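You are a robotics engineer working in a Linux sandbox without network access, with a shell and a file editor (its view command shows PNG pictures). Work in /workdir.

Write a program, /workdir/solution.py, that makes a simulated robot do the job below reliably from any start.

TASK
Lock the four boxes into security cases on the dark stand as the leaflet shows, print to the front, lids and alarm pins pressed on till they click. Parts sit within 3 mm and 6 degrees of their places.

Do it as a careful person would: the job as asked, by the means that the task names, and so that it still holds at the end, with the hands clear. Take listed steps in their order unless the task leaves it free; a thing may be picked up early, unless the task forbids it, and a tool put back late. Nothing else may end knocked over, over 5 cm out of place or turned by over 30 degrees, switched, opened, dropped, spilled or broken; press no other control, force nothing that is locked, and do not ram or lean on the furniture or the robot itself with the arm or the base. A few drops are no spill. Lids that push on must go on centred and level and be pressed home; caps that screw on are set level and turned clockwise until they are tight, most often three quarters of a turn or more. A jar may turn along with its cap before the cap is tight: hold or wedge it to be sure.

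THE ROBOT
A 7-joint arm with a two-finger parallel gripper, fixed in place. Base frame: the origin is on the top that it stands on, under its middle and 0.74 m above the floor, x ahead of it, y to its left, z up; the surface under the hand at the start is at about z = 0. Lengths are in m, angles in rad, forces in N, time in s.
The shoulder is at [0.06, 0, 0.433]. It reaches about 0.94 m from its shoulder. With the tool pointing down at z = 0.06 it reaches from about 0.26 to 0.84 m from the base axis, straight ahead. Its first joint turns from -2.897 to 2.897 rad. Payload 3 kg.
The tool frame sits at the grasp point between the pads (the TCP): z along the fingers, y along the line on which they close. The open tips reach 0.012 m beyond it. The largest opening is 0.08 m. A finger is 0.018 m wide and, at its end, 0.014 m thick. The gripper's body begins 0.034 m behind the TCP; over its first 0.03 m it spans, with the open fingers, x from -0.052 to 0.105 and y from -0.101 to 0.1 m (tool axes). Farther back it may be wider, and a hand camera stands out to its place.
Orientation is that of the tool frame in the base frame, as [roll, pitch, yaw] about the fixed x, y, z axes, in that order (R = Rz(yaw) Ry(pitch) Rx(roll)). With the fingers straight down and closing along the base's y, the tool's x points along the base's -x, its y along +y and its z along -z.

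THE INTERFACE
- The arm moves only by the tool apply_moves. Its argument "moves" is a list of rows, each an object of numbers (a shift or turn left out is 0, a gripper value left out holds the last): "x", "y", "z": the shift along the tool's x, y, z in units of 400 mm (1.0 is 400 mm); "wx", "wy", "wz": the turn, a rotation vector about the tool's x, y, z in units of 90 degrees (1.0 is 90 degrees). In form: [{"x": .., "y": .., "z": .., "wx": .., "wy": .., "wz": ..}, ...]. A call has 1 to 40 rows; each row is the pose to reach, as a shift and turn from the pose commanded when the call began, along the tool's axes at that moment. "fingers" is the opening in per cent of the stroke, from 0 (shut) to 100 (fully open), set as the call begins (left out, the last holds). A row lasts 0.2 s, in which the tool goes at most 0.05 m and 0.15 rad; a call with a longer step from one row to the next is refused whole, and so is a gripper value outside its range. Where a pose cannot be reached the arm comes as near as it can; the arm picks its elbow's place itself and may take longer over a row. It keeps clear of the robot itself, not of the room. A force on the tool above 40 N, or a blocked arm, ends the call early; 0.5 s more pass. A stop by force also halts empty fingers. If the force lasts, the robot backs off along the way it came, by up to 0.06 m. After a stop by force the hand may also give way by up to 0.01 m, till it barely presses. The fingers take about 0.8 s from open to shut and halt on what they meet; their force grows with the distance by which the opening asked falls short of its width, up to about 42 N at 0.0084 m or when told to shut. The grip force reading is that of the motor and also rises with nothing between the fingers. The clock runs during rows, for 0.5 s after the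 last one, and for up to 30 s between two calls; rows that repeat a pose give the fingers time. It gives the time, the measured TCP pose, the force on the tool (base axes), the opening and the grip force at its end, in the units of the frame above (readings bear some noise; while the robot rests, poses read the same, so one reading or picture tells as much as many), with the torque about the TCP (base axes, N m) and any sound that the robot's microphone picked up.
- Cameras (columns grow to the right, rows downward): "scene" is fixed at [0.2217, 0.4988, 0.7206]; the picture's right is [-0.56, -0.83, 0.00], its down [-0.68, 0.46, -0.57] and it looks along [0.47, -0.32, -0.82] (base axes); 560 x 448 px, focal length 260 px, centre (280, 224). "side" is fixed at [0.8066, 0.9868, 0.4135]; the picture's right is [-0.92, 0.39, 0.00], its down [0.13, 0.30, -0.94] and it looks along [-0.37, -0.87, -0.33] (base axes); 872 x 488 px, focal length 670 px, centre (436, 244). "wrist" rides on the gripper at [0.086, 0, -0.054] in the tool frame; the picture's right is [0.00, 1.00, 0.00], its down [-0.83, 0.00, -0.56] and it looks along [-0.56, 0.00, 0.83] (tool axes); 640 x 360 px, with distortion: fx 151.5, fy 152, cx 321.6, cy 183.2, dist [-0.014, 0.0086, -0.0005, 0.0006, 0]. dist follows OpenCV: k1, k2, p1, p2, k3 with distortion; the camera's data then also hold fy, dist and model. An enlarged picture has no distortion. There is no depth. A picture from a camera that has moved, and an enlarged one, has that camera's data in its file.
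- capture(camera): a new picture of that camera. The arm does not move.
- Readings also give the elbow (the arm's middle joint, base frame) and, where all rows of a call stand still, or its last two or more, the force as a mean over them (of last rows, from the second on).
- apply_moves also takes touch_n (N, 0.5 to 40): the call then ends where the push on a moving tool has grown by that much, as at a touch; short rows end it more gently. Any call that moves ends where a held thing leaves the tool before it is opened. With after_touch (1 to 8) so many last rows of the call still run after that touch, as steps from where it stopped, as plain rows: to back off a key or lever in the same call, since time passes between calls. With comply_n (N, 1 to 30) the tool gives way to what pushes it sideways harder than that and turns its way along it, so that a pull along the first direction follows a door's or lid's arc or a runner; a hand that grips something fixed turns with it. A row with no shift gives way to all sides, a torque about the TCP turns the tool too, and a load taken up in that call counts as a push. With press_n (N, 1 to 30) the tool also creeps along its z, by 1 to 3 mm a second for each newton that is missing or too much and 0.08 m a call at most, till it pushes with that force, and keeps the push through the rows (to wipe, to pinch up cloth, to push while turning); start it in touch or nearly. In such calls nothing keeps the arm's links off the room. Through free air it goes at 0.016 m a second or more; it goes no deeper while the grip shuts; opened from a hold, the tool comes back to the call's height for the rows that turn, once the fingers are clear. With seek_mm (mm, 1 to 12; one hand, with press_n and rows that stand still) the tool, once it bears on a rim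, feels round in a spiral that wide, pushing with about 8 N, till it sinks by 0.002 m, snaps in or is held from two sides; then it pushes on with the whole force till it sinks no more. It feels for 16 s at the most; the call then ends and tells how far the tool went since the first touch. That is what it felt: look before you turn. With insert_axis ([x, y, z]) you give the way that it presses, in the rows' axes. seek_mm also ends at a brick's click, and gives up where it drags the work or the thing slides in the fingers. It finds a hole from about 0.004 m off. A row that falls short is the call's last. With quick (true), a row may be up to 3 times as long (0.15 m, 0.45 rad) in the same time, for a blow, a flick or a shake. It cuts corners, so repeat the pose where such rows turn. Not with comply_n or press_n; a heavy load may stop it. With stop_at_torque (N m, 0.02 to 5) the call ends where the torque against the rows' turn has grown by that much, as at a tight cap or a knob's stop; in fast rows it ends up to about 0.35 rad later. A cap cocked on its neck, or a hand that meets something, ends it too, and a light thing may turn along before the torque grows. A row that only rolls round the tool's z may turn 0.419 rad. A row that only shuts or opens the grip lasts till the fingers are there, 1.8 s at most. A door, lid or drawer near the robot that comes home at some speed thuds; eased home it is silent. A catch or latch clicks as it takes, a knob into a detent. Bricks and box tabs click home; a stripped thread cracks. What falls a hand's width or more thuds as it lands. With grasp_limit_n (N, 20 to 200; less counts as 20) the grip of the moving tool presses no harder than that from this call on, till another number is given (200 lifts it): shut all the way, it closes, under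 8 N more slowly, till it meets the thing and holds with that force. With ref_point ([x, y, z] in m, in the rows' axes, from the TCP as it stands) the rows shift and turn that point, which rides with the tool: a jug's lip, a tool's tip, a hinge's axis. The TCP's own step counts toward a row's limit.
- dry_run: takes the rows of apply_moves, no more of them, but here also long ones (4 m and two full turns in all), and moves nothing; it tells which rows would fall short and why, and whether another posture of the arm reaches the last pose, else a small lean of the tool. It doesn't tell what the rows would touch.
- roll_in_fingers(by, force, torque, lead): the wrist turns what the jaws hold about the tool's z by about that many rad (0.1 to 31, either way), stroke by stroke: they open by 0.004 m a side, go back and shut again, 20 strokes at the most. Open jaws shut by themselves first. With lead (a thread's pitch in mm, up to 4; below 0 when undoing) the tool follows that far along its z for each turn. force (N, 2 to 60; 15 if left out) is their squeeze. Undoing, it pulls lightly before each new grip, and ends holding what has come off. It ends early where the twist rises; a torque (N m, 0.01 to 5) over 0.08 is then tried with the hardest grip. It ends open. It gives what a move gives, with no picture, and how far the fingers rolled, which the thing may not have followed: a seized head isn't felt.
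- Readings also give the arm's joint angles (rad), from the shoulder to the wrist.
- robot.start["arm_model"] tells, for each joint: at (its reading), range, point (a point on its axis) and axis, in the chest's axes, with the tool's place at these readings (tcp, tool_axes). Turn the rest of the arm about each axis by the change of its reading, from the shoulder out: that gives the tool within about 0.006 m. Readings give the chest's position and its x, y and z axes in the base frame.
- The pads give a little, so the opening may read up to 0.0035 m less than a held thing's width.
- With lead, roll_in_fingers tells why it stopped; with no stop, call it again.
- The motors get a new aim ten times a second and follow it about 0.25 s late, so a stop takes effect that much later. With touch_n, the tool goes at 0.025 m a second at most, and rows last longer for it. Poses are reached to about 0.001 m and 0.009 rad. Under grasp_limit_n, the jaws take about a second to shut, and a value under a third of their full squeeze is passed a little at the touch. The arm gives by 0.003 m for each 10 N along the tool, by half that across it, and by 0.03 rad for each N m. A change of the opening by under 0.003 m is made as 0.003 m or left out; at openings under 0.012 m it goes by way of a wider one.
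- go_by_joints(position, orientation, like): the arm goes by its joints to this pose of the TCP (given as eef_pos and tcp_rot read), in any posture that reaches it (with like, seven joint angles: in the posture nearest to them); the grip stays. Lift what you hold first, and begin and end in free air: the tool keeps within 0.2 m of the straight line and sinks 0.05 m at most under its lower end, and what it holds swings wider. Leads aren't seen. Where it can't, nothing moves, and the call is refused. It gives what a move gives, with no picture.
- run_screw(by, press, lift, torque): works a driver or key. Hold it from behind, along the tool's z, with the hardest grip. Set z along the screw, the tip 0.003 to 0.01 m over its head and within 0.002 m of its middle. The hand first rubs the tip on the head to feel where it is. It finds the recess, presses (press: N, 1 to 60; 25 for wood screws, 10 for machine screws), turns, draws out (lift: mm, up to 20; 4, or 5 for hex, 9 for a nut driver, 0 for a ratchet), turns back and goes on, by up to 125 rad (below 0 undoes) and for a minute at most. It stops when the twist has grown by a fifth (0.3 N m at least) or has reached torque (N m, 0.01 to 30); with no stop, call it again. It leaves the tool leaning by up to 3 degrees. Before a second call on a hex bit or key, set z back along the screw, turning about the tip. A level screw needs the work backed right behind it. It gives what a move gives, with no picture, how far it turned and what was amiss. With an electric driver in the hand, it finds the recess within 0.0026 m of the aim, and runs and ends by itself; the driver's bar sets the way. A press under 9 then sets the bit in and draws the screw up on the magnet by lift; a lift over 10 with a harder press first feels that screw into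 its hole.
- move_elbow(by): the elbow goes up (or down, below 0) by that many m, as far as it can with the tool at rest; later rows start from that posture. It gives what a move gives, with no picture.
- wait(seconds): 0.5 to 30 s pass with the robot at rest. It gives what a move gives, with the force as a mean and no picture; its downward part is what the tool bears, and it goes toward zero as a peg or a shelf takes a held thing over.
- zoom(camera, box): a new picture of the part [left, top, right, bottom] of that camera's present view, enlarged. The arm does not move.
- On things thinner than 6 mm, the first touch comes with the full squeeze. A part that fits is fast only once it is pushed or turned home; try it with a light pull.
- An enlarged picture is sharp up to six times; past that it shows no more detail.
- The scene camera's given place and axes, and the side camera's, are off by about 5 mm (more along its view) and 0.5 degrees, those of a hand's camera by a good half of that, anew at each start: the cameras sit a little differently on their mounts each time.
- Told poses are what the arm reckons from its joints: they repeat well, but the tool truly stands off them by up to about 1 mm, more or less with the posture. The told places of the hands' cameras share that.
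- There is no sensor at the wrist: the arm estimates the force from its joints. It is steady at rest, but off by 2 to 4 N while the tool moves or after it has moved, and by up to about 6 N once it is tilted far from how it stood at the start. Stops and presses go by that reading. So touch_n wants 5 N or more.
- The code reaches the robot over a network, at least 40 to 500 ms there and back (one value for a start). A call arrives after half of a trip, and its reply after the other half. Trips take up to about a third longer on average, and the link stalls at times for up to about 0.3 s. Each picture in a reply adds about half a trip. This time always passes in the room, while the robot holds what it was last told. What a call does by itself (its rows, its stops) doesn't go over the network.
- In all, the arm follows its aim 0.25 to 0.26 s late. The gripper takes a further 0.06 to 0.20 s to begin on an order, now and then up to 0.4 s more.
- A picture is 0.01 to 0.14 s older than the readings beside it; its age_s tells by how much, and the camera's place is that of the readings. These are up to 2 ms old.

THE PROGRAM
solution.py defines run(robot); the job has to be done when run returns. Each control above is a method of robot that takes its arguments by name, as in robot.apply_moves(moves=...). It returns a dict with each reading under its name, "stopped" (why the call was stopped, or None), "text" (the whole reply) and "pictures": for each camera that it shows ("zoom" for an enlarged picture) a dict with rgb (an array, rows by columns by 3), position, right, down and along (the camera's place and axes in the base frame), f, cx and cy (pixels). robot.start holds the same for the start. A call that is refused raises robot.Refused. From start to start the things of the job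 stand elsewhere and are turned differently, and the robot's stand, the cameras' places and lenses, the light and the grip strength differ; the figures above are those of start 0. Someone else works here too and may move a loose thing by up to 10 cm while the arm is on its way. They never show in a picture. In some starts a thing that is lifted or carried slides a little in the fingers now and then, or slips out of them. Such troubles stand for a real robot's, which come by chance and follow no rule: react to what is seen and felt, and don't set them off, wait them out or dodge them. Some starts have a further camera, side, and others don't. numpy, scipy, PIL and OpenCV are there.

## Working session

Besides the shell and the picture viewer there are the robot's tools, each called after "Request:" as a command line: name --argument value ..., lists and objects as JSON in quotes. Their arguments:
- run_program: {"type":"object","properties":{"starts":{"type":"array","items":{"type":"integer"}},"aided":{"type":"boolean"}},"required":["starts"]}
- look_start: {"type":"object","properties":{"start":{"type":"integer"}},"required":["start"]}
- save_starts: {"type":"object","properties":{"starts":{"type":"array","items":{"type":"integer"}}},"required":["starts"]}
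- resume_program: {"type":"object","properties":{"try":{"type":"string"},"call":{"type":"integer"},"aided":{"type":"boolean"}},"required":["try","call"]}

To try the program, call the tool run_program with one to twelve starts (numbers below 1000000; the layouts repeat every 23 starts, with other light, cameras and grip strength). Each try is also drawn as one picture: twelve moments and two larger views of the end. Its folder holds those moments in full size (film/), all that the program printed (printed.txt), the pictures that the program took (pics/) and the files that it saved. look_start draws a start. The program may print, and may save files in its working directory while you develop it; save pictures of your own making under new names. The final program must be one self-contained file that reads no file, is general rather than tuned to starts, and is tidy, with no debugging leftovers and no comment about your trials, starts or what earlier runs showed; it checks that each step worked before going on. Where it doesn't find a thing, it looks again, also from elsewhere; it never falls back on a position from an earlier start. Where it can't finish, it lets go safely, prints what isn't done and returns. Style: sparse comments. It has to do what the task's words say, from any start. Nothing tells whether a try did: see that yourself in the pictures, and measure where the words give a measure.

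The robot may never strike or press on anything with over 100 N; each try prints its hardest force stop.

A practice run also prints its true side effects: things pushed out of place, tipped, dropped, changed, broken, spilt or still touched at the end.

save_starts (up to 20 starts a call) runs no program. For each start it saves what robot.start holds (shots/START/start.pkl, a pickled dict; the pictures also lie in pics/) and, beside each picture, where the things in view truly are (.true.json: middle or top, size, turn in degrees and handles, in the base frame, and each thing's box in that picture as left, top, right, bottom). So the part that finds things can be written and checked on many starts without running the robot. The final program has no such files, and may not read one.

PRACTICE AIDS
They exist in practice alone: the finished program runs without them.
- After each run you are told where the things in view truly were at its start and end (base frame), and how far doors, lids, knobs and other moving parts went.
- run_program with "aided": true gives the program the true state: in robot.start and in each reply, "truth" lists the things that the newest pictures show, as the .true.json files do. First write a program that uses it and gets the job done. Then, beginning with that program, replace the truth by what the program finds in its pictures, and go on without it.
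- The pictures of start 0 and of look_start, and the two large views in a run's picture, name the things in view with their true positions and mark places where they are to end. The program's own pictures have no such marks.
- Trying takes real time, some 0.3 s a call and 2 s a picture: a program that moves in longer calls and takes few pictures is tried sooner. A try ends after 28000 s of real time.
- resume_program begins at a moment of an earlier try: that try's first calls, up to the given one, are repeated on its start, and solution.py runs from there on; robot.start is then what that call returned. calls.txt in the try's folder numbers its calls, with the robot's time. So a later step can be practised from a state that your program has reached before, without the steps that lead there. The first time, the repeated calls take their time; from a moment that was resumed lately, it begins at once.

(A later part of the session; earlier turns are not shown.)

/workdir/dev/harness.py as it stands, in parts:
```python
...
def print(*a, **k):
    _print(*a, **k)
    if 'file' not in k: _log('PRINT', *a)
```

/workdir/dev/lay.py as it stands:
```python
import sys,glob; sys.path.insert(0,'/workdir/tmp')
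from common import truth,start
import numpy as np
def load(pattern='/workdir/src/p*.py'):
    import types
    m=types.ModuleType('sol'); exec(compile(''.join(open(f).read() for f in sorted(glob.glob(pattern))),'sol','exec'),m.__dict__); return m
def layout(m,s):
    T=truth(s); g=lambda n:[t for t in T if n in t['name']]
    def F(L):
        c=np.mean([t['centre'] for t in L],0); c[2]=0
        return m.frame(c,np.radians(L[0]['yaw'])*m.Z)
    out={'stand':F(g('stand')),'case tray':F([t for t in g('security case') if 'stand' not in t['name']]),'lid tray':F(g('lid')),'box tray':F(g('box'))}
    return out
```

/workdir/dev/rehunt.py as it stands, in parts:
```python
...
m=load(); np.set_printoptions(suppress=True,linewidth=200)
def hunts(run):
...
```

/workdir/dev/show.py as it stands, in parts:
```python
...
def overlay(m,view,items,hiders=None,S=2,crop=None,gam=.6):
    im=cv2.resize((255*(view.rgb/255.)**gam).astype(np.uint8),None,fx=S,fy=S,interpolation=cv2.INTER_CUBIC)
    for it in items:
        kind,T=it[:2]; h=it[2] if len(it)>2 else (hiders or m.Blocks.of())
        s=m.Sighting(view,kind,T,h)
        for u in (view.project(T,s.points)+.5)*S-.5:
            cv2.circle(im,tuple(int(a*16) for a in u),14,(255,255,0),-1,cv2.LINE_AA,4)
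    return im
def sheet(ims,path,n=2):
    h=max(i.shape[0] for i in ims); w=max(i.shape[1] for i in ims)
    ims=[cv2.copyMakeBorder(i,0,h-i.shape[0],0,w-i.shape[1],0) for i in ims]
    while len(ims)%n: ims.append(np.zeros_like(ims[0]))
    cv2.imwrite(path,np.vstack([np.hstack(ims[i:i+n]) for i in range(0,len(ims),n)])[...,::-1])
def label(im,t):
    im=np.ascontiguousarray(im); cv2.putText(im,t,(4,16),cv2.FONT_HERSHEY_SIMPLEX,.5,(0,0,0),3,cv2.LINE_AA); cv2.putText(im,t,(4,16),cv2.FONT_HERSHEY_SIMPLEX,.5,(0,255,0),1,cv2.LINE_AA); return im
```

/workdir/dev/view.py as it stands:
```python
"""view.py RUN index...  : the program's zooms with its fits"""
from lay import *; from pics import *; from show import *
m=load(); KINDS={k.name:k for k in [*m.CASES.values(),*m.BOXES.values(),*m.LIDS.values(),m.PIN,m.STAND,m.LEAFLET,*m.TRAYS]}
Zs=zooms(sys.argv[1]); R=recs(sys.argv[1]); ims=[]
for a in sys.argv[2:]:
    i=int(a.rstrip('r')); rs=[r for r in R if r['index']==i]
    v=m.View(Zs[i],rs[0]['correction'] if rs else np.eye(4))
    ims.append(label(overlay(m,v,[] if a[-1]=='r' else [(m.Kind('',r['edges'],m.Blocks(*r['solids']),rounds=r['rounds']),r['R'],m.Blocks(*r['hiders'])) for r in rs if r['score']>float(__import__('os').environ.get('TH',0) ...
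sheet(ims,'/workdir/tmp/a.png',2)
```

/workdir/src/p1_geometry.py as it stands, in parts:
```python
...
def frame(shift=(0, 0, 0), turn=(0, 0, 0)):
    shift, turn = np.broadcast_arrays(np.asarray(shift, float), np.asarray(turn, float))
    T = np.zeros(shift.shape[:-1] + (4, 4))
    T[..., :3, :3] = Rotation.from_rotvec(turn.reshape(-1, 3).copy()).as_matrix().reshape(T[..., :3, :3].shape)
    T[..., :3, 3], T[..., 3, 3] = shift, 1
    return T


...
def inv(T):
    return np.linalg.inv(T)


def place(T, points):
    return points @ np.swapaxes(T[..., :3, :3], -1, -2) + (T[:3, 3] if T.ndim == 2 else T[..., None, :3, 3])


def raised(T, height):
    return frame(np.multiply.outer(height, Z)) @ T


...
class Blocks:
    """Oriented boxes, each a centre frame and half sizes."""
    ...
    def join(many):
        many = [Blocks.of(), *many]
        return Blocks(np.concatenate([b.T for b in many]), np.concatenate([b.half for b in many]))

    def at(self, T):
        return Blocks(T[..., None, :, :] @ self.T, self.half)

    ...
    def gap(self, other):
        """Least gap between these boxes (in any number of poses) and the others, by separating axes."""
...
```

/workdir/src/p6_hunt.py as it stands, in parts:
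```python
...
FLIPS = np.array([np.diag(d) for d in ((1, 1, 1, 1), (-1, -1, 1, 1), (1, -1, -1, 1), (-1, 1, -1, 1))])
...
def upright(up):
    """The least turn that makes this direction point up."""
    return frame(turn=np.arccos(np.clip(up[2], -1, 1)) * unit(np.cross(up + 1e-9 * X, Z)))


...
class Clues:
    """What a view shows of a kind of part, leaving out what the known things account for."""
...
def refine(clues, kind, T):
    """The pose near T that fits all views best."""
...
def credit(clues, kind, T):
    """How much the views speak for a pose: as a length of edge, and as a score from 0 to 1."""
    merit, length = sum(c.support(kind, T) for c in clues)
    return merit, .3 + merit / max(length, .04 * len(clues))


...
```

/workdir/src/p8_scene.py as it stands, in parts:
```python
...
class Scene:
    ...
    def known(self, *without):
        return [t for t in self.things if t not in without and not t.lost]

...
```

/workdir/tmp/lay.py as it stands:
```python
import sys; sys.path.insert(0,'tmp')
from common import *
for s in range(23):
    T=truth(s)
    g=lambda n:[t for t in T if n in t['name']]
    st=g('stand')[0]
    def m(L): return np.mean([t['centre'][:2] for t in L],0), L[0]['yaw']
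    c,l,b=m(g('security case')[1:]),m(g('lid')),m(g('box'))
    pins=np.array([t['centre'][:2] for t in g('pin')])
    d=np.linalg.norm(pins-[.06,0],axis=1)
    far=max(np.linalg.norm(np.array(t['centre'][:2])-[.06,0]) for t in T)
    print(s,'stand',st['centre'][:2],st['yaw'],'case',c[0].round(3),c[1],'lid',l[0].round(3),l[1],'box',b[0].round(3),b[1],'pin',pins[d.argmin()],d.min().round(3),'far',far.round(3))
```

```bash
cd /workdir; sed -n 360,470p runs/037_start244/log.txt | cut -c1-200; cd dev; python view.py 037_start244 58r 59r 60r 61r 62r 57r
```

```text
  see[56] wide lid 0.85 [ 1.2 -2.4 -0.2  0.  -0.7  3. ] f358 [ -8.2 474.5   6.8] -138.0
== advance after call 197
pick wide lid cost 0.07 tcp [ 0.  0. 14.] x [1. 0. 0.]
  #198 t508 swing [ -8. 475.  62.] [ 1.7  0.6  0.   2.4 -0.1  0.1  1.1] dq 0.01 w46.4
  see[57] wide lid 0.80 [-0.3 -0.  -0.5  0.  -0.5  0.8] f375 [ -8.  474.8   6.3] -138.0
  #200 t509 n2 z40.3 o46  [0.  0.1 0.3 2.9 3.7 0.4] F [ 2. -1. -1.] w46.4
  #201 t511 n5 z20.3   [0.2 0.  0.4 2.1 3.1 0.4] F [ 1. -2. -0.] w46.4 9
  #202 t513 n1 z20.3 o0  [0.1 0.1 0.5 2.1 3.1 0.4] F [ 1. -2. -0.] w33.4
put 
  #203 EXTRA stopped in row 4: the held thing left the tool; the commanded pose is now the measured one ['stopped in row 4: the held thing left the tool; the commanded pose is now the measured one']
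  #203 t514 n6 z128.3  FAIL [  0.   -0.8 -31.5   0.4  -1.2  -0.6] F [ 0. -1. -2.] w0.0
PRINT the part slipped out of the fingers
  #204 t516 n1 z96.8   [ 0.   0.5 -0.2 -2.1  0.8  0. ] F [ 0. -1. -2.] w0.0
== advance after call 204
  #205 t517 n5 z177.2   [ 0.2 -0.1  0.4 -0.7 -0.7 -1. ] F [ 1. -1. -2.] w0.0
search_round wide lid [ -8. 474.   0.]
  #206 t520 swing [ 25. 492. 242.] [ 1.6  0.2 -0.   2.3  0.4  0.8  0.8] dq 0.05 w0.0
  #208 t527 swing [ 62. 476. 234.] [ 1.   0.2  0.5  2.5  0.2  0.5 -1.8] dq 0.0 w0.0
  #210 t532 swing [ -9. 544. 234.] [ 1.3  0.4  0.4  2.1 -0.2  0.9 -2.9] dq 0.01 w0.0
  see[58] stand 0.73 [ 1.3 -0.5 -0.9  0.   0.1 -0.7] f217 [194.2 459.5  -0.9] -93.2
  see[59] stand 0.85 [ 2.2 -0.1 -1.6  0.  -0.2  4. ] f293 [194.7 458.6  -1.6] -93.0
  see[60] stand 0.67 [ 2.3  1.1 -2.1  0.8 -0.2  5.9] f293 [195.8 458.5  -2.1] -92.9
  HUNT [58, 59, 60] wide lid 0.73 at [ -8. 480.  11.] up [ 0.02 -0.1  -0.99] ceil 0.045 cpu 30
  #212 t564 swing [-15. 493. 239.] [ 1.5  0.2  0.2  2.4 -0.1  0.5 -2.9] dq 0.06 w0.0
  #214 t570 swing [ -5. 462. 238.] [ 1.7  0.1 -0.   2.5 -0.   0.6 -0.3] dq 0.05 w0.0
  HUNT [58, 59, 60, 61, 62] wide lid 0.72 at [ -8. 480.  10.] up [ 0.04 -0.05 -1.  ] ceil 0.016 cpu 20
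  (search_round cpu 61.4)
== advance after call 215
  #216 t592 n2 z240.0   [ 0.1 -0.4  0.1  0.9 -3.6 -3.6] F [ 0. -1. -1.] w0.0
review 
  #217 t597 swing [168. 504. 276.] [ 1.8  0.2 -0.4  2.2 -0.3  0.8 -1. ] dq 0.03 w0.0
  see[63] stand 0.79 [-0.3 -0.  -1.7 -4.5  0.9 20.4] f350 [194.8 459.4  -1.7] -93.2
  see[63] stand 0.22 [ -8.9 -11.   -0.8   0.8  -0.3  69.7] f350 [202.3 462.5  -0.8] -100.4
  see[63] wide case 0.81 [ 0.1 -0.1 -0.2 -0.1 -0.1  5.4] f350 [158.6 531.3   8.2] -93.4
  see[63] wide case 0.83 [-0.5  0.5 -0.3 -0.3  0.2  0.3] f350 [152.4 406.8   7.6] -93.2
  see[63] tall case 0.80 [ 0.6  0.6 -0.3 -0.2  0.4  4.9] f350 [239.2 526.4   7.7] -93.1
  see[63] tall case 0.84 [-0.3  0.4 -0.3 -0.5 -0.2  3.6] f350 [232.3 402.4   7.6] -93.3
  see[64] leaflet 0.25 [ 1.3  0.7 -0.   0.  -0.4 23.7] f165 [446.6 395.4  -0. ] -116.2
  see[64] leaflet 0.27 [ 0.6  1.2  0.  -0.  -0.  -0.2] f165 [455.6 472.    0. ] -100.4
  see[64] leaflet 0.32 [ 0.3 -1.6 -0.1 -0.  -0.4 38.6] f165 [448.9 445.   -0.1] -101.6
  see[65] leaflet 0.25 [-0.7 -0.7 -0.   0.   0.   1.6] f164 [446.3 397.8  -0. ] -117.5
  see[65] leaflet 0.33 [ -0.   -0.3  -0.    0.    0.2 -17. ] f164 [454.3 473.   -0. ] -101.4
  see[65] leaflet 0.33 [ 0.  -1.6 -0.1  0.  -0.4 39.8] f164 [449.  445.2  -0.1] -101.5
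  see[66] box tray 0.65 [ 1.8  0.2 -0.3  2.8  2.7 27.7] f386 [282.8 195.6  -0.3] -90.1
  see[66] box tray 0.19 [-6.8 -1.7 -1.7  1.3  0.5 75.4] f386 [290.3 180.4  -1.7] -97.3
  see[66] pin 0.89 [-0.2 -0.2 -0.   0.  -0.  -0. ] f386 [179.1 271.3  36.9] -90.1
  see[66] pin 0.86 [-0.2 -0.3 -0.   0.  -0.  -0. ] f386 [178.9 221.8  36.9] -90.1
  see[66] pin 0.86 [-0.3 -0.5 -0.   0.   0.   0. ] f386 [178.6 172.3  36.9] -90.1
  see[66] pin 0.84 [-0.4 -0.5 -0.1  0.   0.   0. ] f386 [178.4 122.9  36.8] -90.1
  see[67] case tray 0.76 [-3.1 -0.2 -0.4 -3.4 -3.3 24.5] f443 [250.8 758.   -0.4] -90.4
  see[67] wide lid 0.82 [-0.1 -0.2  0.1 -0.2 -0.  -1.5] f443 [215.2 718.2  22.3] 179.2
  see[68] lid tray 0.83 [ 1.5 -0.5  0.9  0.8 -0.8 26.7] f407 [377.4 463.9   0.9] -100.4
  see[68] tall lid 0.87 [-0.4  0.7 -0.1  0.  -0.  -1.8] f407 [429.8 529.5  12. ] -100.4
  see[68] tall lid 0.90 [-0.2  0.5 -0.   0.  -0.1  4.7] f407 [407.5 407.2  11.9] -100.1
  see[69] wide lid 0.64 [  0.7   0.4   0.2  -0.    1.1 -12.3] f602 [ -7.8 480.8  17.4] 141.0
  #225 t607 swing [422. 127. 459.] [ 0.3 -0.7 -0.1  2.7  0.3  0.8 -1. ] dq 0.01 w0.0
  see[70] leaflet 0.83 [  5.5   4.7   0.6   0.2   2.6 -12.1] f236 [486.5 362.1   0.6] -90.7
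  see[70] leaflet 0.83 [10.3 -2.2  0.1 -3.1  2.  46.1] f236 [487.  373.4   0.1] -90.8
  see[70] leaflet 0.25 [-8.6 -9.4  0.8  1.3 -0.1 66.3] f236 [432.1 394.9   0.8] -106.9
  (review cpu 6.5)
== advance after call 226
regrasp wide lid direct inf
  (regrasp cpu 28.1)
pick wide lid cost 2.55 tcp [16.  0. -3.] x [-0.71 -0.   -0.71] ASIDE up [1. 0. 0.] at [439. -42.  41.]
  #227 t642 swing [-21. 472. 121.] [ 0.8  0.9  1.   2.4 -1.9  1.4 -0.6] dq 0.04 w0.0
  #228 t643 n3 z80.8 o46  [ 0.1  0.4 -0.  -2.4  1.  -2.8] F [ 1. -1.  1.] w46.0
  see[71] wide lid 0.71 [-0.   0.1  1.5  3.1 -3.7 26. ] f420 [ -7.8 480.9  18.8] 149.4
  #230 t645 n3 z52.2 o46  [-0.6  0.3  0.4 -1.6 -2.5 -2.2] F [ 1. -1.  2.] w46.0
  #231 t647 n7 z22.2   [ 0.  -0.   0.1 -1.6 -2.5 -2.2] F [ 2. -1.  2.] w46.0 9
  #232 t648 n1 z22.2 o0  [ 0.  -0.   0.2 -1.6 -2.5 -2.2] F [ 2. -1.  2.] w33.8
put 
  #233 t657 n10 z220.2   [ 0.3  0.2  0.2 -1.7 -0.1  0.1] F [ 1.  0. -1.] w33.8
  #234 t662 swing [439. -46. 197.] [-1.7  0.6  1.2  2.6  0.2  0.6 -2.2] dq 0.02 w33.8
  #235 t664 n6 z82.0   [ 0.   0.3  0.1 -1.3  1.2 -0.8] F [-0.  0.  1.] w33.8
  held[72] wide lid 0.67 [  3.    0.8  -4.2   1.  -47.4  -0.7] True
  #237 t666 n2 z71.9   [-0.1 -0.6  0.3  2.  -0.1 -2. ] F [ 0. -1.  2.] w33.8
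  #238 EXTRA stopped in row 7: the force on the tool changed by as much as was asked; the commanded pose now lies on the row's line, as far along as the tool got ["stopped in row 7: the force on the t
  #238 t669 n7 z53.9  FAIL [-0.4  0.   2.2  2.  -0.1 -2. ] F [ 0. -0.  1.] w33.8 8
  #239 t670 n1 z56.1 o46  [ 0.   0.  -0.1 -0.   0.  -0. ] F [-0. -0.  0.] w45.7
  #240 t671 n3 z96.1   [-0.4  0.3 -0.6 -1.9  1.6  1.3] F [ 0.  2. -2.] w45.7
  see[73] wide lid 0.56 [-0.5 -1.1 -1.5 -3.7  4.3 16.5] f278 [438.3 -43.5  39.5] -92.0
  (put cpu 6.5)
== advance after call 241
pick wide lid cost 2.26 tcp [24. -0. 17.] x [ 0.88  0.   -0.47]
  #242 t689 n4 z144.1   [ 0.3  0.5 -0.4 -2.   0.1 -2. ] F [ 1. -1. -1.] w45.7
  #243 t693 swing [156. 248. 211.] [ 0.2  0.   1.1  2.7 -0.3  1.  -1.9] dq 0.06 w45.7
  #245 t698 swing [  15. -497.  205.] [-0.8  0.4 -0.8  2.5 -0.6  0.2 -2.2] dq 0.04 w45.7
  #247 t701 swing [-141. -320.  188.] [-0.5  1.  -1.   2.5 -0.4  0.8 -1.6] dq 0.03 w45.7
  #249 t706 swing [439. -26. 149.] [ 1.5  1.  -1.   2.5 -0.1  0.7 -0.9] dq 0.05 w45.7
  see[74] wide lid 0.49 [  1.1  -1.9  -0.3 -18.   -3.  -17.8] f600 [439.3 -45.3  39.3] -93.3
  #251 t708 n4 z93.0 o46  [ 0.   0.3 -0.2 -1.2 -0.4  3.8] F [ 5. -3.  1.] w45.7
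  #252 t711 n7 z63.0   [-0.3  0.3 -0.4 -1.2  0.5  2. ] F [ 3. -2.  0.] w45.7 9
  #253 t712 n1 z63.0 o0  [-0.3  0.2 -0.4  0.8 -0.5  3.8] F [ 3. -2.  1.] w33.8
  (pick cpu 9.5)
put 
  #254 t724 n7 z186.0   [-0.5  0.1  0.  -1.2  0.5  4. ] F [ 2. -2. -2.] w33.8
  #255 t727 swing [309. 197. 210.] [ 1.7  0.3 -0.4  2.8 -1.4  1.2  0.1] dq 0.05 w33.8
  #256 t729 swing [431. 428. 203.] [ 1.1  0.4 -0.2  2.2 -1.1  0.4 -0.1] dq 0.02 w33.6
  #257 t733 swing [158. 507. 212.] [ 0.4  0.5  0.7  2.4 -1.8  0.1  1.3] dq 0.01 w33.6
  #258 t734 n5 z127.2   [-0.1  0.2 -0.3 -0.1 -0.6 -1.1] F [-1.  0.  0.] w33.6
  held[75] wide lid 0.61 [  1.1   0.8  -1.2  -2.9 -34.1   3.9] True
  see[75] stand 0.75 [ 0.8 -1.  -1.1 -1.2  0.8  0.2] f304 [193.7 458.6  -1.1] -93.2
  see[75] wide case 0.76 [-1.1 -0.5 -0.5  0.3  0.2  9.7] f304 [157.3 531.7   6.8] -93.2
  #260 t738 n2 z116.0   [-0.   0.5  0.3 -2.1 -3.3 -0.3] F [-0. -0. -1.] w33.6
  #261 t741 n7 z96.0   [ 0.2  0.1  0.2 -0.  -1.6 -0.4] F [ 0. -0.  1.] w33.6 8
  #262 t742 n3 z88.0   [ 0.2  0.5  4.8  4.8 -6.4  1.4] F [ 1. -3. 14.] w33.4
  #263 t743 n1 z85.5   [ 0.1  0.6  7.1  4.8 -6.3  3.4] F [ 1. -4. 19.] w33.4
  #264 t744 n1 z82.5   [-0.   0.6  9.9  6.  -2.8  3.2] F [ 1. -2. 27.] w33.4
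  #265 t745 n3 z94.0   [ 0.1  0.1 -0.1 -0.  -1.6  0.6] F [ 0.  0. -0.] w33.4
  #266 t747 n1 z94.0 o46  [ 0.1  0.1  0.1 -0.  -1.6  0.6] F [-0.  0. -0.] w46.4
  #267 t748 n3 z134.0   [ 0.3 -0.1 -0.  -0.  -1.6  0.6] F [ 1. -1. -1.] w46.4
```

View /workdir/tmp/a.png

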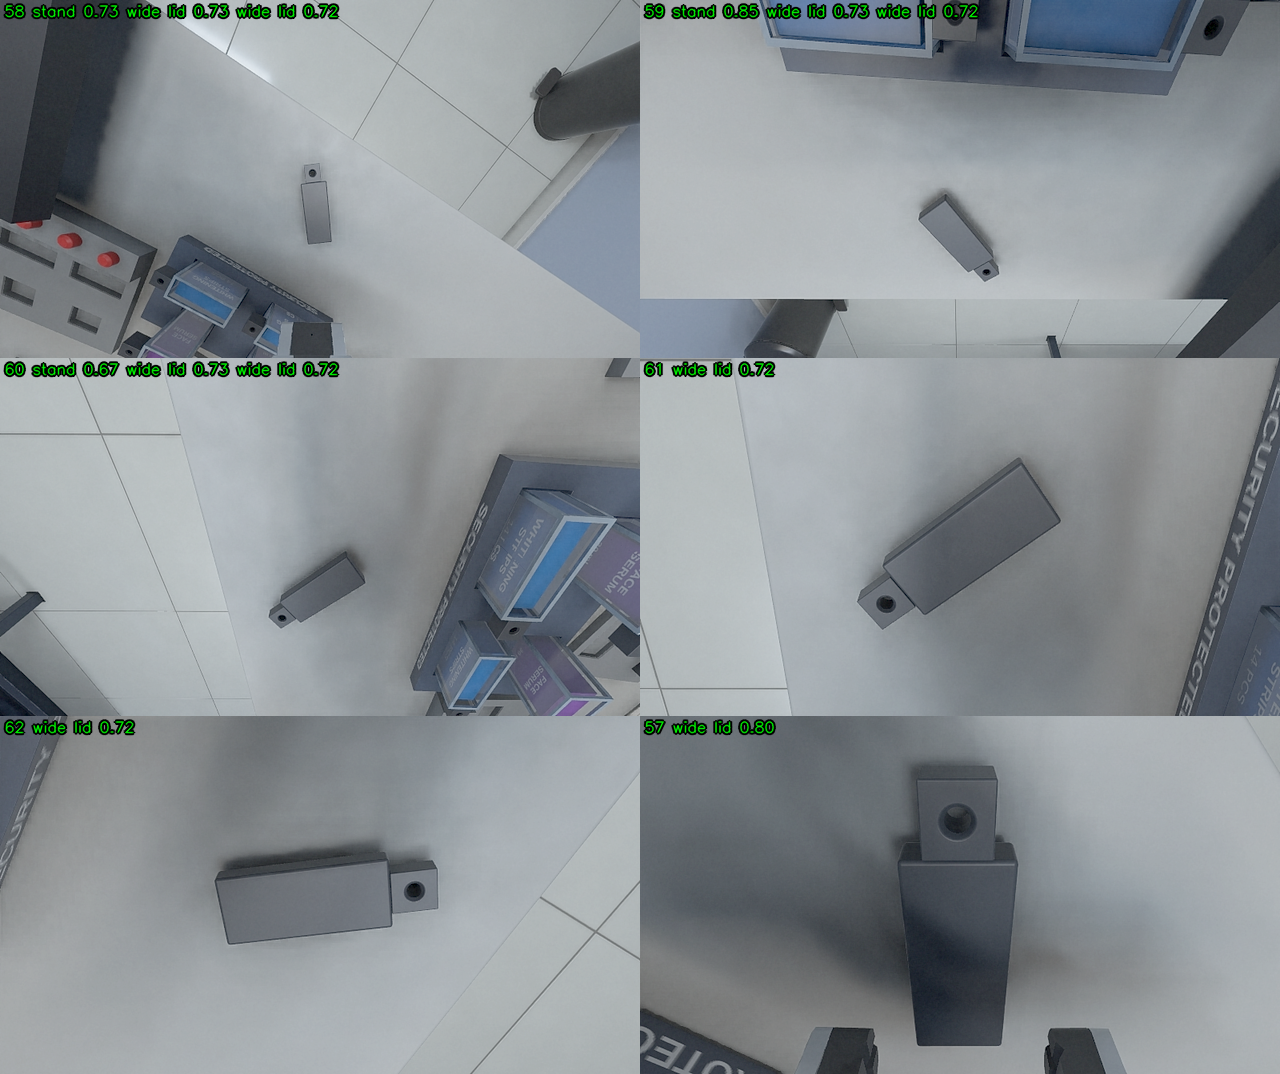

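```bash
cd /workdir; grep -l "HUNT.*lid" runs/*/log.txt | while read f; do echo $f; grep "HUNT.*lid" $f | cut -c1-140; done; cat dev/dd.py | head -60
```

```text
runs/010_start7/log.txt
  HUNT [41, 42, 43] wide lid 0.61 at [365. 416.  18.] up [0.01 0.03 1.  ] ceil 0.045 cpu 32
  HUNT [44, 45] wide lid 0.62 at [365. 414.  19.] up [-0.    0.01  1.  ] ceil 0.018 cpu 12
runs/015_start38/log.txt
  HUNT [20, 21, 22] wide lid 0.59 at [ 330. -357.   17.] up [ 0.02  0.06 -1.  ] ceil 0.045 cpu 31
  HUNT [23, 24] wide lid 0.80 at [ 329. -357.   17.] up [0.   0.03 1.  ] ceil 0.023 cpu 15
runs/015_start43/log.txt
  HUNT [41, 42, 43] wide lid 0.62 at [ 507. -146.   37.] up [0.83 0.01 0.56] ceil 0.045 cpu 33
  HUNT [44, 45] wide lid 0.80 at [ 507. -146.   36.] up [ 0.83 -0.    0.56] ceil 0.015 cpu 15
runs/017_start24/log.txt
  HUNT [62, 63, 64] tall lid 0.77 at [ 491. -435.   18.] up [-0.    0.02  1.  ] ceil 0.045 cpu 24
  HUNT [65, 66] tall lid 0.80 at [ 491. -435.   18.] up [0.01 0.01 1.  ] ceil 0.019 cpu 12
runs/029_start73/log.txt
  HUNT [58, 59, 60] wide lid 0.70 at [214. 773.  23.] up [-0.01 -0.01 -1.  ] ceil 0.045 cpu 28
  HUNT [61, 62] wide lid 0.70 at [214. 773.  20.] up [-0.   -0.14 -0.99] ceil 0.030 cpu 13
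runs/029_start82/log.txt
  HUNT [63, 64, 65] tall lid 0.74 at [552. -61.  18.] up [-0.   -0.01  1.  ] ceil 0.045 cpu 23
  HUNT [66, 67] tall lid 0.81 at [552. -61.  18.] up [-0.    0.01  1.  ] ceil 0.019 cpu 12
runs/029_start86/log.txt
  HUNT [160, 161, 162] tall lid 0.76 at [411. 521.  18.] up [ 0.   -0.03  1.  ] ceil 0.045 cpu 24
  HUNT [163, 164] tall lid 0.76 at [412. 522.  17.] up [ 0.01 -0.01  1.  ] ceil 0.018 cpu 12
runs/030_start73/log.txt
  HUNT [1, 2, 3] wide lid 0.71 at [214. 773.  22.] up [-0.01 -0.01 -1.  ] ceil 0.045 cpu 23
  HUNT [1, 2, 3, 4, 5] wide lid 0.69 at [214. 773.  22.] up [-0.   -0.04 -1.  ] ceil 0.030 cpu 20
runs/032_start86/log.txt
  HUNT [62, 63, 64] wide lid 0.79 at [121. 660.   5.] up [ 0.04  0.02 -1.  ] ceil 0.045 cpu 28
  HUNT [62, 63, 64, 65, 66] wide lid 0.80 at [120. 660.   7.] up [ 0.02 -0.08 -1.  ] ceil 0.015 cpu 20
runs/034_start71/log.txt
  HUNT [344, 345, 346] tall lid 0.72 at [  15. -578.   14.] up [-0.02 -0.03  1.  ] ceil 0.045 cpu 21
  HUNT [344, 345, 346, 347, 348] tall lid 0.65 at [  15. -578.   15.] up [-0.01  0.    1.  ] ceil 0.015 cpu 16
  HUNT [349, 350, 351] tall lid 0.66 at [  17. -579.   12.] up [-0.01 -0.01  1.  ] ceil 0.045 cpu 21
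  HUNT [349, 350, 351, 352, 353] tall lid 0.64 at [  15. -577.   17.] up [-0.01  0.04  1.  ] ceil 0.015 cpu 14
  HUNT [370, 371, 372] tall lid 0.69 at [  32. -524.   14.] up [-0.02  0.08  1.  ] ceil 0.045 cpu 25
  HUNT [370, 371, 372, 373, 374] tall lid 0.65 at [  32. -523.   17.] up [ 0.01 -0.02  1.  ] ceil 0.015 cpu 16
  HUNT [391, 392, 393] tall lid 0.53 at [ 289. -274.   63.] up [-0.01  0.1  -0.99] ceil 0.045 cpu 23
  HUNT [391, 392, 393, 394, 395] tall lid 0.44 at [ 289. -277.   64.] up [ 0.03  0.21 -0.98] ceil 0.069 cpu 22
  HUNT [391, 392, 393] tall lid 0.53 at [ 289. -274.   63.] up [-0.01  0.1  -0.99] ceil 0.131 cpu 57
  HUNT [391, 392, 393, 396, 397] tall lid 0.51 at [ 288. -274.   70.] up [ 0.   -0.16  0.99] ceil 0.069 cpu 22
  HUNT [398, 399, 400] tall lid 0.57 at [ 382. -487.   37.] up [-0.36  0.76 -0.53] ceil 0.045 cpu 23
  HUNT [398, 399, 400, 401, 402] tall lid 0.40 at [ 419. -496.   34.] up [-0.33  0.93  0.16] ceil 0.023 cpu 18
  HUNT [398, 399, 400] tall lid 0.57 at [ 382. -487.   37.] up [-0.36  0.76 -0.53] ceil 0.131 cpu 57
  HUNT [398, 399, 400, 403, 404] tall lid 0.46 at [ 381. -484.   44.] up [-0.48  0.68 -0.55] ceil 0.023 cpu 18
  HUNT [405, 406, 407] tall lid 0.43 at [ 184. -229.   34.] up [-0.03  0.9  -0.44] ceil 0.045 cpu 27
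  HUNT [405, 406, 407, 408, 409] tall lid 0.41 at [ 185. -226.   42.] up [0.02 0.89 0.46] ceil 0.027 cpu 17
  HUNT [405, 406, 407] tall lid 0.43 at [ 185. -229.   40.] up [-0.09 -0.93  0.36] ceil 0.117 cpu 54
  HUNT [405, 406, 407, 410, 411] tall lid 0.39 at [ 187. -227.   37.] up [0.08 0.94 0.33] ceil 0.031 cpu 18
  HUNT [412, 413, 414] tall lid 0.45 at [ 266. -205.   29.] up [ 0.26  0.94 -0.23] ceil 0.045 cpu 27
  HUNT [412, 413, 414, 415, 416] tall lid 0.39 at [ 261. -213.   18.] up [ 0.    1.   -0.03] ceil 0.017 cpu 16
  HUNT [412, 413, 414] tall lid 0.54 at [ 262. -204.   23.] up [-0.05 -0.98 -0.17] ceil 0.132 cpu 58
  HUNT [412, 413, 414, 417, 418] tall lid 0.40 at [ 261. -212.   19.] up [-0.02  1.   -0.01] ceil 0.016 cpu 14
  HUNT [419, 420, 421] tall lid 0.55 at [ 269. -482.   48.] up [-0.57 -0.78  0.28] ceil 0.045 cpu 19
  HUNT [419, 420, 421, 422, 423] tall lid 0.54 at [ 249. -483.   30.] up [-0.09  0.95 -0.31] ceil 0.026 cpu 17
runs/034_start83/log.txt
  HUNT [92, 93, 94] wide lid 0.83 at [471. -13.  14.] up [ 0.   -0.02  1.  ] ceil 0.045 cpu 24
  HUNT [92, 93, 94, 95, 96] wide lid 0.82 at [471. -13.  13.] up [-0.    0.03  1.  ] ceil 0.015 cpu 15
  HUNT [200, 201, 202] tall lid 0.53 at [228. 328.  60.] up [ 0.07 -0.07 -0.99] ceil 0.045 cpu 28
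  HUNT [200, 201, 202, 203, 204] tall lid 0.47 at [228. 330.  66.] up [ 0.   -0.11 -0.99] ceil 0.065 cpu 22
  HUNT [200, 201, 202] tall lid 0.53 at [228. 328.  63.] up [-0.04 -0.1  -0.99] ceil 0.130 cpu 64
  HUNT [200, 201, 202, 205, 206] tall lid 0.47 at [227. 329.  65.] up [-0.   -0.19 -0.98] ceil 0.068 cpu 23
  HUNT [207, 208, 209] tall lid 0.51 at [263. 354.  68.] up [-0.99 -0.03 -0.12] ceil 0.045 cpu 26
  HUNT [207, 208, 209, 210, 211] tall lid 0.40 at [263. 354.  68.] up [-1.   -0.03 -0.09] ceil 0.036 cpu 21
  HUNT [207, 208, 209] tall lid 0.46 at [273. 391. 101.] up [-0.17 -0.86 -0.49] ceil 0.131 cpu 53
  HUNT [207, 208, 209, 212, 213] tall lid 0.46 at [229. 331.  64.] up [-0.09 -0.11 -0.99] ceil 0.091 cpu 18
  HUNT [214, 215, 216] tall lid 0.72 at [156. 175.  67.] up [-0.12  0.99  0.09] ceil 0.045 cpu 22
  HUNT [214, 215, 216, 217, 218] tall lid 0.53 at [156. 142.  78.] up [-0.27  0.95 -0.17] ceil 0.059 cpu 16
  HUNT [214, 215, 216] tall lid 0.74 at [155. 170.  73.] up [ 0.08 -0.98 -0.17] ceil 0.117 cpu 41
  HUNT [214, 215, 216, 219, 220] tall lid 0.62 at [150. 131.  34.] up [-0.54 -0.83 -0.13] ceil 0.065 cpu 18
runs/037_start231/log.txt
  HUNT [21, 22, 23] wide lid 0.64 at [ 368. -353.   17.] up [-0.    0.01 -1.  ] ceil 0.045 cpu 32
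  HUNT [21, 22, 23, 24, 25] wide lid 0.80 at [ 369. -353.   18.] up [-0.   -0.03  1.  ] ceil 0.025 cpu 20
runs/037_start244/log.txt
  HUNT [43, 44, 45] wide lid 0.65 at [350. 546.  17.] up [ 0.01  0.09 -1.  ] ceil 0.045 cpu 31
  HUNT [43, 44, 45, 46, 47] wide lid 0.83 at [352. 546.  18.] up [-0.    0.05  1.  ] ceil 0.023 cpu 21
  HUNT [58, 59, 60] wide lid 0.73 at [ -8. 480.  11.] up [ 0.02 -0.1  -0.99] ceil 0.045 cpu 30
  HUNT [58, 59, 60, 61, 62] wide lid 0.72 at [ -8. 480.  10.] up [ 0.04 -0.05 -1.  ] ceil 0.016 cpu 20
runs/037_start248/log.txt
  HUNT [46, 47, 48] tall lid 0.77 at [659.  65.  16.] up [-0.01 -0.01  1.  ] ceil 0.045 cpu 27
  HUNT [46, 47, 48, 49, 50] tall lid 0.78 at [659.  65.  17.] up [-0.01 -0.04  1.  ] ceil 0.017 cpu 18
from lay import *; from pics import *; from show import *
import pickle,types
RUNS=['009_start5','009_start6','009_start8','009_start10']
def scene_from(m,st):
    sc=object.__new__(m.Scene)
    K={k.name:k for k in [*m.ORDER,m.STAND,m.LEAFLET,*m.TRAYS]}
    K['junk']=m.Kind('junk',[],[(0,0,0,0,0,0)])
    sc.things=[m.Thing(K[n],np.array(T)) for n,T,_,_ in st['things']]
    for t,(_,_,k,f) in zip(sc.things,st['things']): t.seat=None if k is None else sc.things[k]; vars(t).update(f)
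    sc.things=[t for t in sc.things if t.kind.name!='junk']
    sc.correction,sc.mount=np.array(st['correction']),np.array(st['mount']); sc.stand,sc.leaflet=sc.things[:2]; sc.trays={t.kind.name:t for t in sc.things if t.kind in m.TRAYS}
    sc.K=K
    return sc
def drops(m,runs=RUNS):
    for run in runs:
        D=pickle.load(open(f'/workdir/runs/{run}/drops.pkl','rb')); Zs=zooms(run)
        for k,d in enumerate(D):
            yield run,k,d,Zs
def views_of(m,d,Zs,sc):
    out=[]
    for i,(T,w) in zip(d['idx'],d['hands']):
        v=m.View(Zs[i],sc.correction); v.hand=m.Blocks.join([m.fingers(w).at(T),m.HAND_FRONT.at(T)]); out.append(v)
    sc.arm=types.SimpleNamespace(T=T,width=w)
    return out
```

```bash
cd /workdir/dev; cat > flips.py <<'EOF'
"""flips.py: compares both flips of lids in recorded hunts"""
from rehunt import *
import sys
todo=[('037_start244',43),('037_start244',58),('037_start248',46),('037_start231',21),('034_start83',92),('034_start71',344),('034_start71',349),('034_start71',370),('032_start86',62),('030_start73',1),('029_start73',61),('029_start82',66),('029_start86',163),('017_start24',65),('015_start38',23),('015_start43',44),('010_start7',44)]
ims=[]
for run,first in todo:
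    try: G=[x for x in hunts(run) if x[0][0]['index']==first]
    except Exception as e: print(run,'ERR',repr(e)); continue
    if not G: print(run,first,'none'); continue
    g,sc,kind,views=G[-1]
    clues=[m.Clues(v,kind,sc.known()) for v in views]
    solids=m.Blocks.join([m.TABLE,m.MOUNT]+[t.kind.solids.at(t.T) for t in sc.known()])
    T0=g[0]['T']; print(run,[r['index'] for r in g],kind.name,flush=True)
    for flip in (0,1):
        out=[]
        for dz in (-.007,-.0035,0,.0035,.007):
            mid=m.frame(.0035*m.Z)
            T=T0@mid@m.FLIPS[2*flip]@m.inv(mid)
            T=m.raised(T,dz)
            if abs(T[2,2])>.97:
                c=m.place(T,.007*m.Z); T=m.frame(c)@m.upright(T[:3,2]*np.sign(T[2,2]))@m.frame(-c)@T
            for _ in range(2): T=m.refine(clues,kind,T)
            merit,score=m.credit(clues,kind,T)
            out.append((merit,score,m.credit(clues[-2:],kind,T)[1],kind.hull.at(T).gap(solids)*1e3,T[2,2],m.place(T,.007*m.Z)[2]*1e3))
        for key in (0,1):
            print('   ','merit' if key==0 else 'score',np.round(max(out,key=lambda o:o[key]),3))
    ims.append(label(overlay(m,views[-1],[],S=1),f'{run} {g[-1]["index"]}'))
sheet(ims,'/workdir/tmp/a.png',3)
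EOF
timeout 570 python flips.py
```

```text
037_start244 [43, 44, 45, 46, 47] wide lid
    merit [ 0.947  0.828  0.865  0.081  0.999 18.121]
    score [ 0.946  0.829  0.865  0.111  0.999 18.125]
    merit [ 0.884  0.631  0.615 -0.517 -0.998 17.945]
    score [ 0.884  0.631  0.615 -0.517 -0.998 17.945]
037_start244 [58, 59, 60, 61, 62] wide lid
    merit [ 1.606  0.727  0.699 -0.405 -0.998  9.523]
    score [ 1.606  0.727  0.699 -0.405 -0.998  9.523]
    merit [ 1.54   0.856  0.873 -2.044  0.999 12.869]
    score [ 1.54   0.856  0.873 -2.044  0.999 12.869]
037_start248 [46, 47, 48, 49, 50] tall lid
    merit [ 0.744  0.79   0.827 -0.794  1.    16.105]
    score [ 0.743  0.79   0.829 -0.82   1.    16.106]
    merit [ 0.566  0.543  0.511 -0.97  -1.    16.22 ]
    score [ 0.566  0.543  0.511 -0.97  -1.    16.22 ]
037_start231 [21, 22, 23, 24, 25] wide lid
    merit [ 0.865  0.8    0.833 -1.045  1.    18.165]
    score [ 0.865  0.8    0.833 -1.045  1.    18.165]
    merit [ 0.745  0.585  0.551 -1.358 -0.997 17.739]
    score [ 0.745  0.585  0.551 -1.358 -0.997 17.739]
034_start83 [92, 93, 94, 95, 96] wide lid
    merit [ 1.404  0.817  0.793 -0.75   1.    13.43 ]
    score [ 1.403  0.831  0.833 -0.653  1.    13.499]
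    merit [ 1.403  0.657  0.614  5.407 -1.    12.911]
    score [ 1.403  0.657  0.614  5.407 -1.    12.911]
034_start71 [344, 345, 346, 347, 348] tall lid
    merit [ 0.812  0.654  0.528  0.928  1.    15.216]
    score [ 0.812  0.654  0.528  0.928  1.    15.216]
    merit [ 0.73   0.53   0.434  6.904 -1.    14.38 ]
    score [ 0.73   0.53   0.434  6.904 -1.    14.38 ]
034_start71 [349, 350, 351, 352, 353] tall lid
    merit [ 0.785  0.635  0.829  2.285  0.999 17.027]
    score [ 0.785  0.635  0.829  2.285  0.999 17.027]
    merit [ 0.591  0.493  0.599  4.618 -0.998 13.742]
    score [ 0.591  0.493  0.599  4.618 -0.998 13.742]
034_start71 [370, 371, 372, 373, 374] tall lid
    merit [ 0.812  0.654  0.805  2.359  1.    16.776]
    score [ 0.81   0.668  0.798  1.122  0.999 16.304]
    merit [ 0.75   0.532  0.599  5.446 -0.995 14.83 ]
    score [ 0.75   0.532  0.599  5.446 -0.995 14.83 ]
032_start86 [62, 63, 64, 65, 66] wide lid
    merit [ 1.868  0.779  0.784  0.421 -0.999  8.223]
    score [ 1.845  0.789  0.785 -0.263 -1.     7.663]
    merit [ 1.255  0.774  0.776 -9.064  0.999  6.159]
    score [ 1.255  0.774  0.776 -9.064  0.999  6.159]
030_start73 [1, 2, 3, 4, 5] wide lid
    merit [ 1.388  0.701  0.7   -0.366 -1.    21.422]
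    score [ 1.388  0.701  0.7   -0.366 -1.    21.422]
    merit [ 1.064  0.751  0.766 -5.808  1.    22.986]
    score [ 1.064  0.755  0.771 -6.502  1.    22.202]
029_start73 [61, 62] wide lid
    merit [ 0.596  0.731  0.731 -3.666 -0.997 20.648]
    score [ 0.596  0.731  0.731 -3.666 -0.997 20.648]
    merit [ 0.417  0.774  0.774 -6.796  1.    22.584]
    score [ 0.417  0.774  0.774 -6.796  1.    22.584]
029_start82 [66, 67] tall lid
    merit [ 0.408  0.833  0.833 -1.04   1.    18.079]
    score [ 0.407  0.833  0.833 -1.022  1.    18.096]
    merit [ 0.374  0.651  0.651 -3.212 -0.982 17.841]
    score [ 0.374  0.651  0.651 -3.212 -0.982 17.841]
029_start86 [163, 164] tall lid
    merit [ 0.332  0.802  0.802  0.061  1.    17.668]
    score [ 0.332  0.802  0.802  0.061  1.    17.668]
    merit [ 0.246  0.553  0.553  0.572 -1.    18.33 ]
    score [ 0.245  0.583  0.583 -2.798 -0.997 14.503]
017_start24 [65, 66] tall lid
    merit [ 0.356  0.856  0.856  0.264  1.    18.214]
    score [ 0.354  0.858  0.858  0.354  1.    18.246]
    merit [ 0.255  0.558  0.558 -3.647 -0.981 15.072]
    score [ 0.255  0.558  0.558 -3.647 -0.981 15.072]
015_start38 [23, 24] wide lid
    merit [ 0.41   0.838  0.838 -1.295  0.999 16.775]
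    score [ 0.409  0.842  0.842 -1.293  0.999 16.768]
    merit [ 0.3    0.541  0.541 -5.041 -0.996 16.424]
    score [ 0.279  0.584  0.584 -2.545 -0.996 15.316]
015_start43 [44, 45] wide lid
    merit [ 0.375  0.799  0.799 -3.259  0.559 36.146]
    score [ 0.375  0.799  0.799 -3.259  0.559 36.146]
    merit [ 0.112  0.398  0.398 -6.532 -0.587 37.052]
    score [  0.112   0.399   0.399 -10.031  -0.538  29.342]
010_start7 [44, 45] wide lid
    merit [ 0.293  0.668  0.668  0.164  1.    18.84 ]
    score [ 0.293  0.668  0.668  0.164  1.    18.84 ]
    merit [ 0.189  0.442  0.442 -2.14  -0.999 16.795]
    score [ 0.188  0.451  0.451 -4.798 -0.97  15.349]
```

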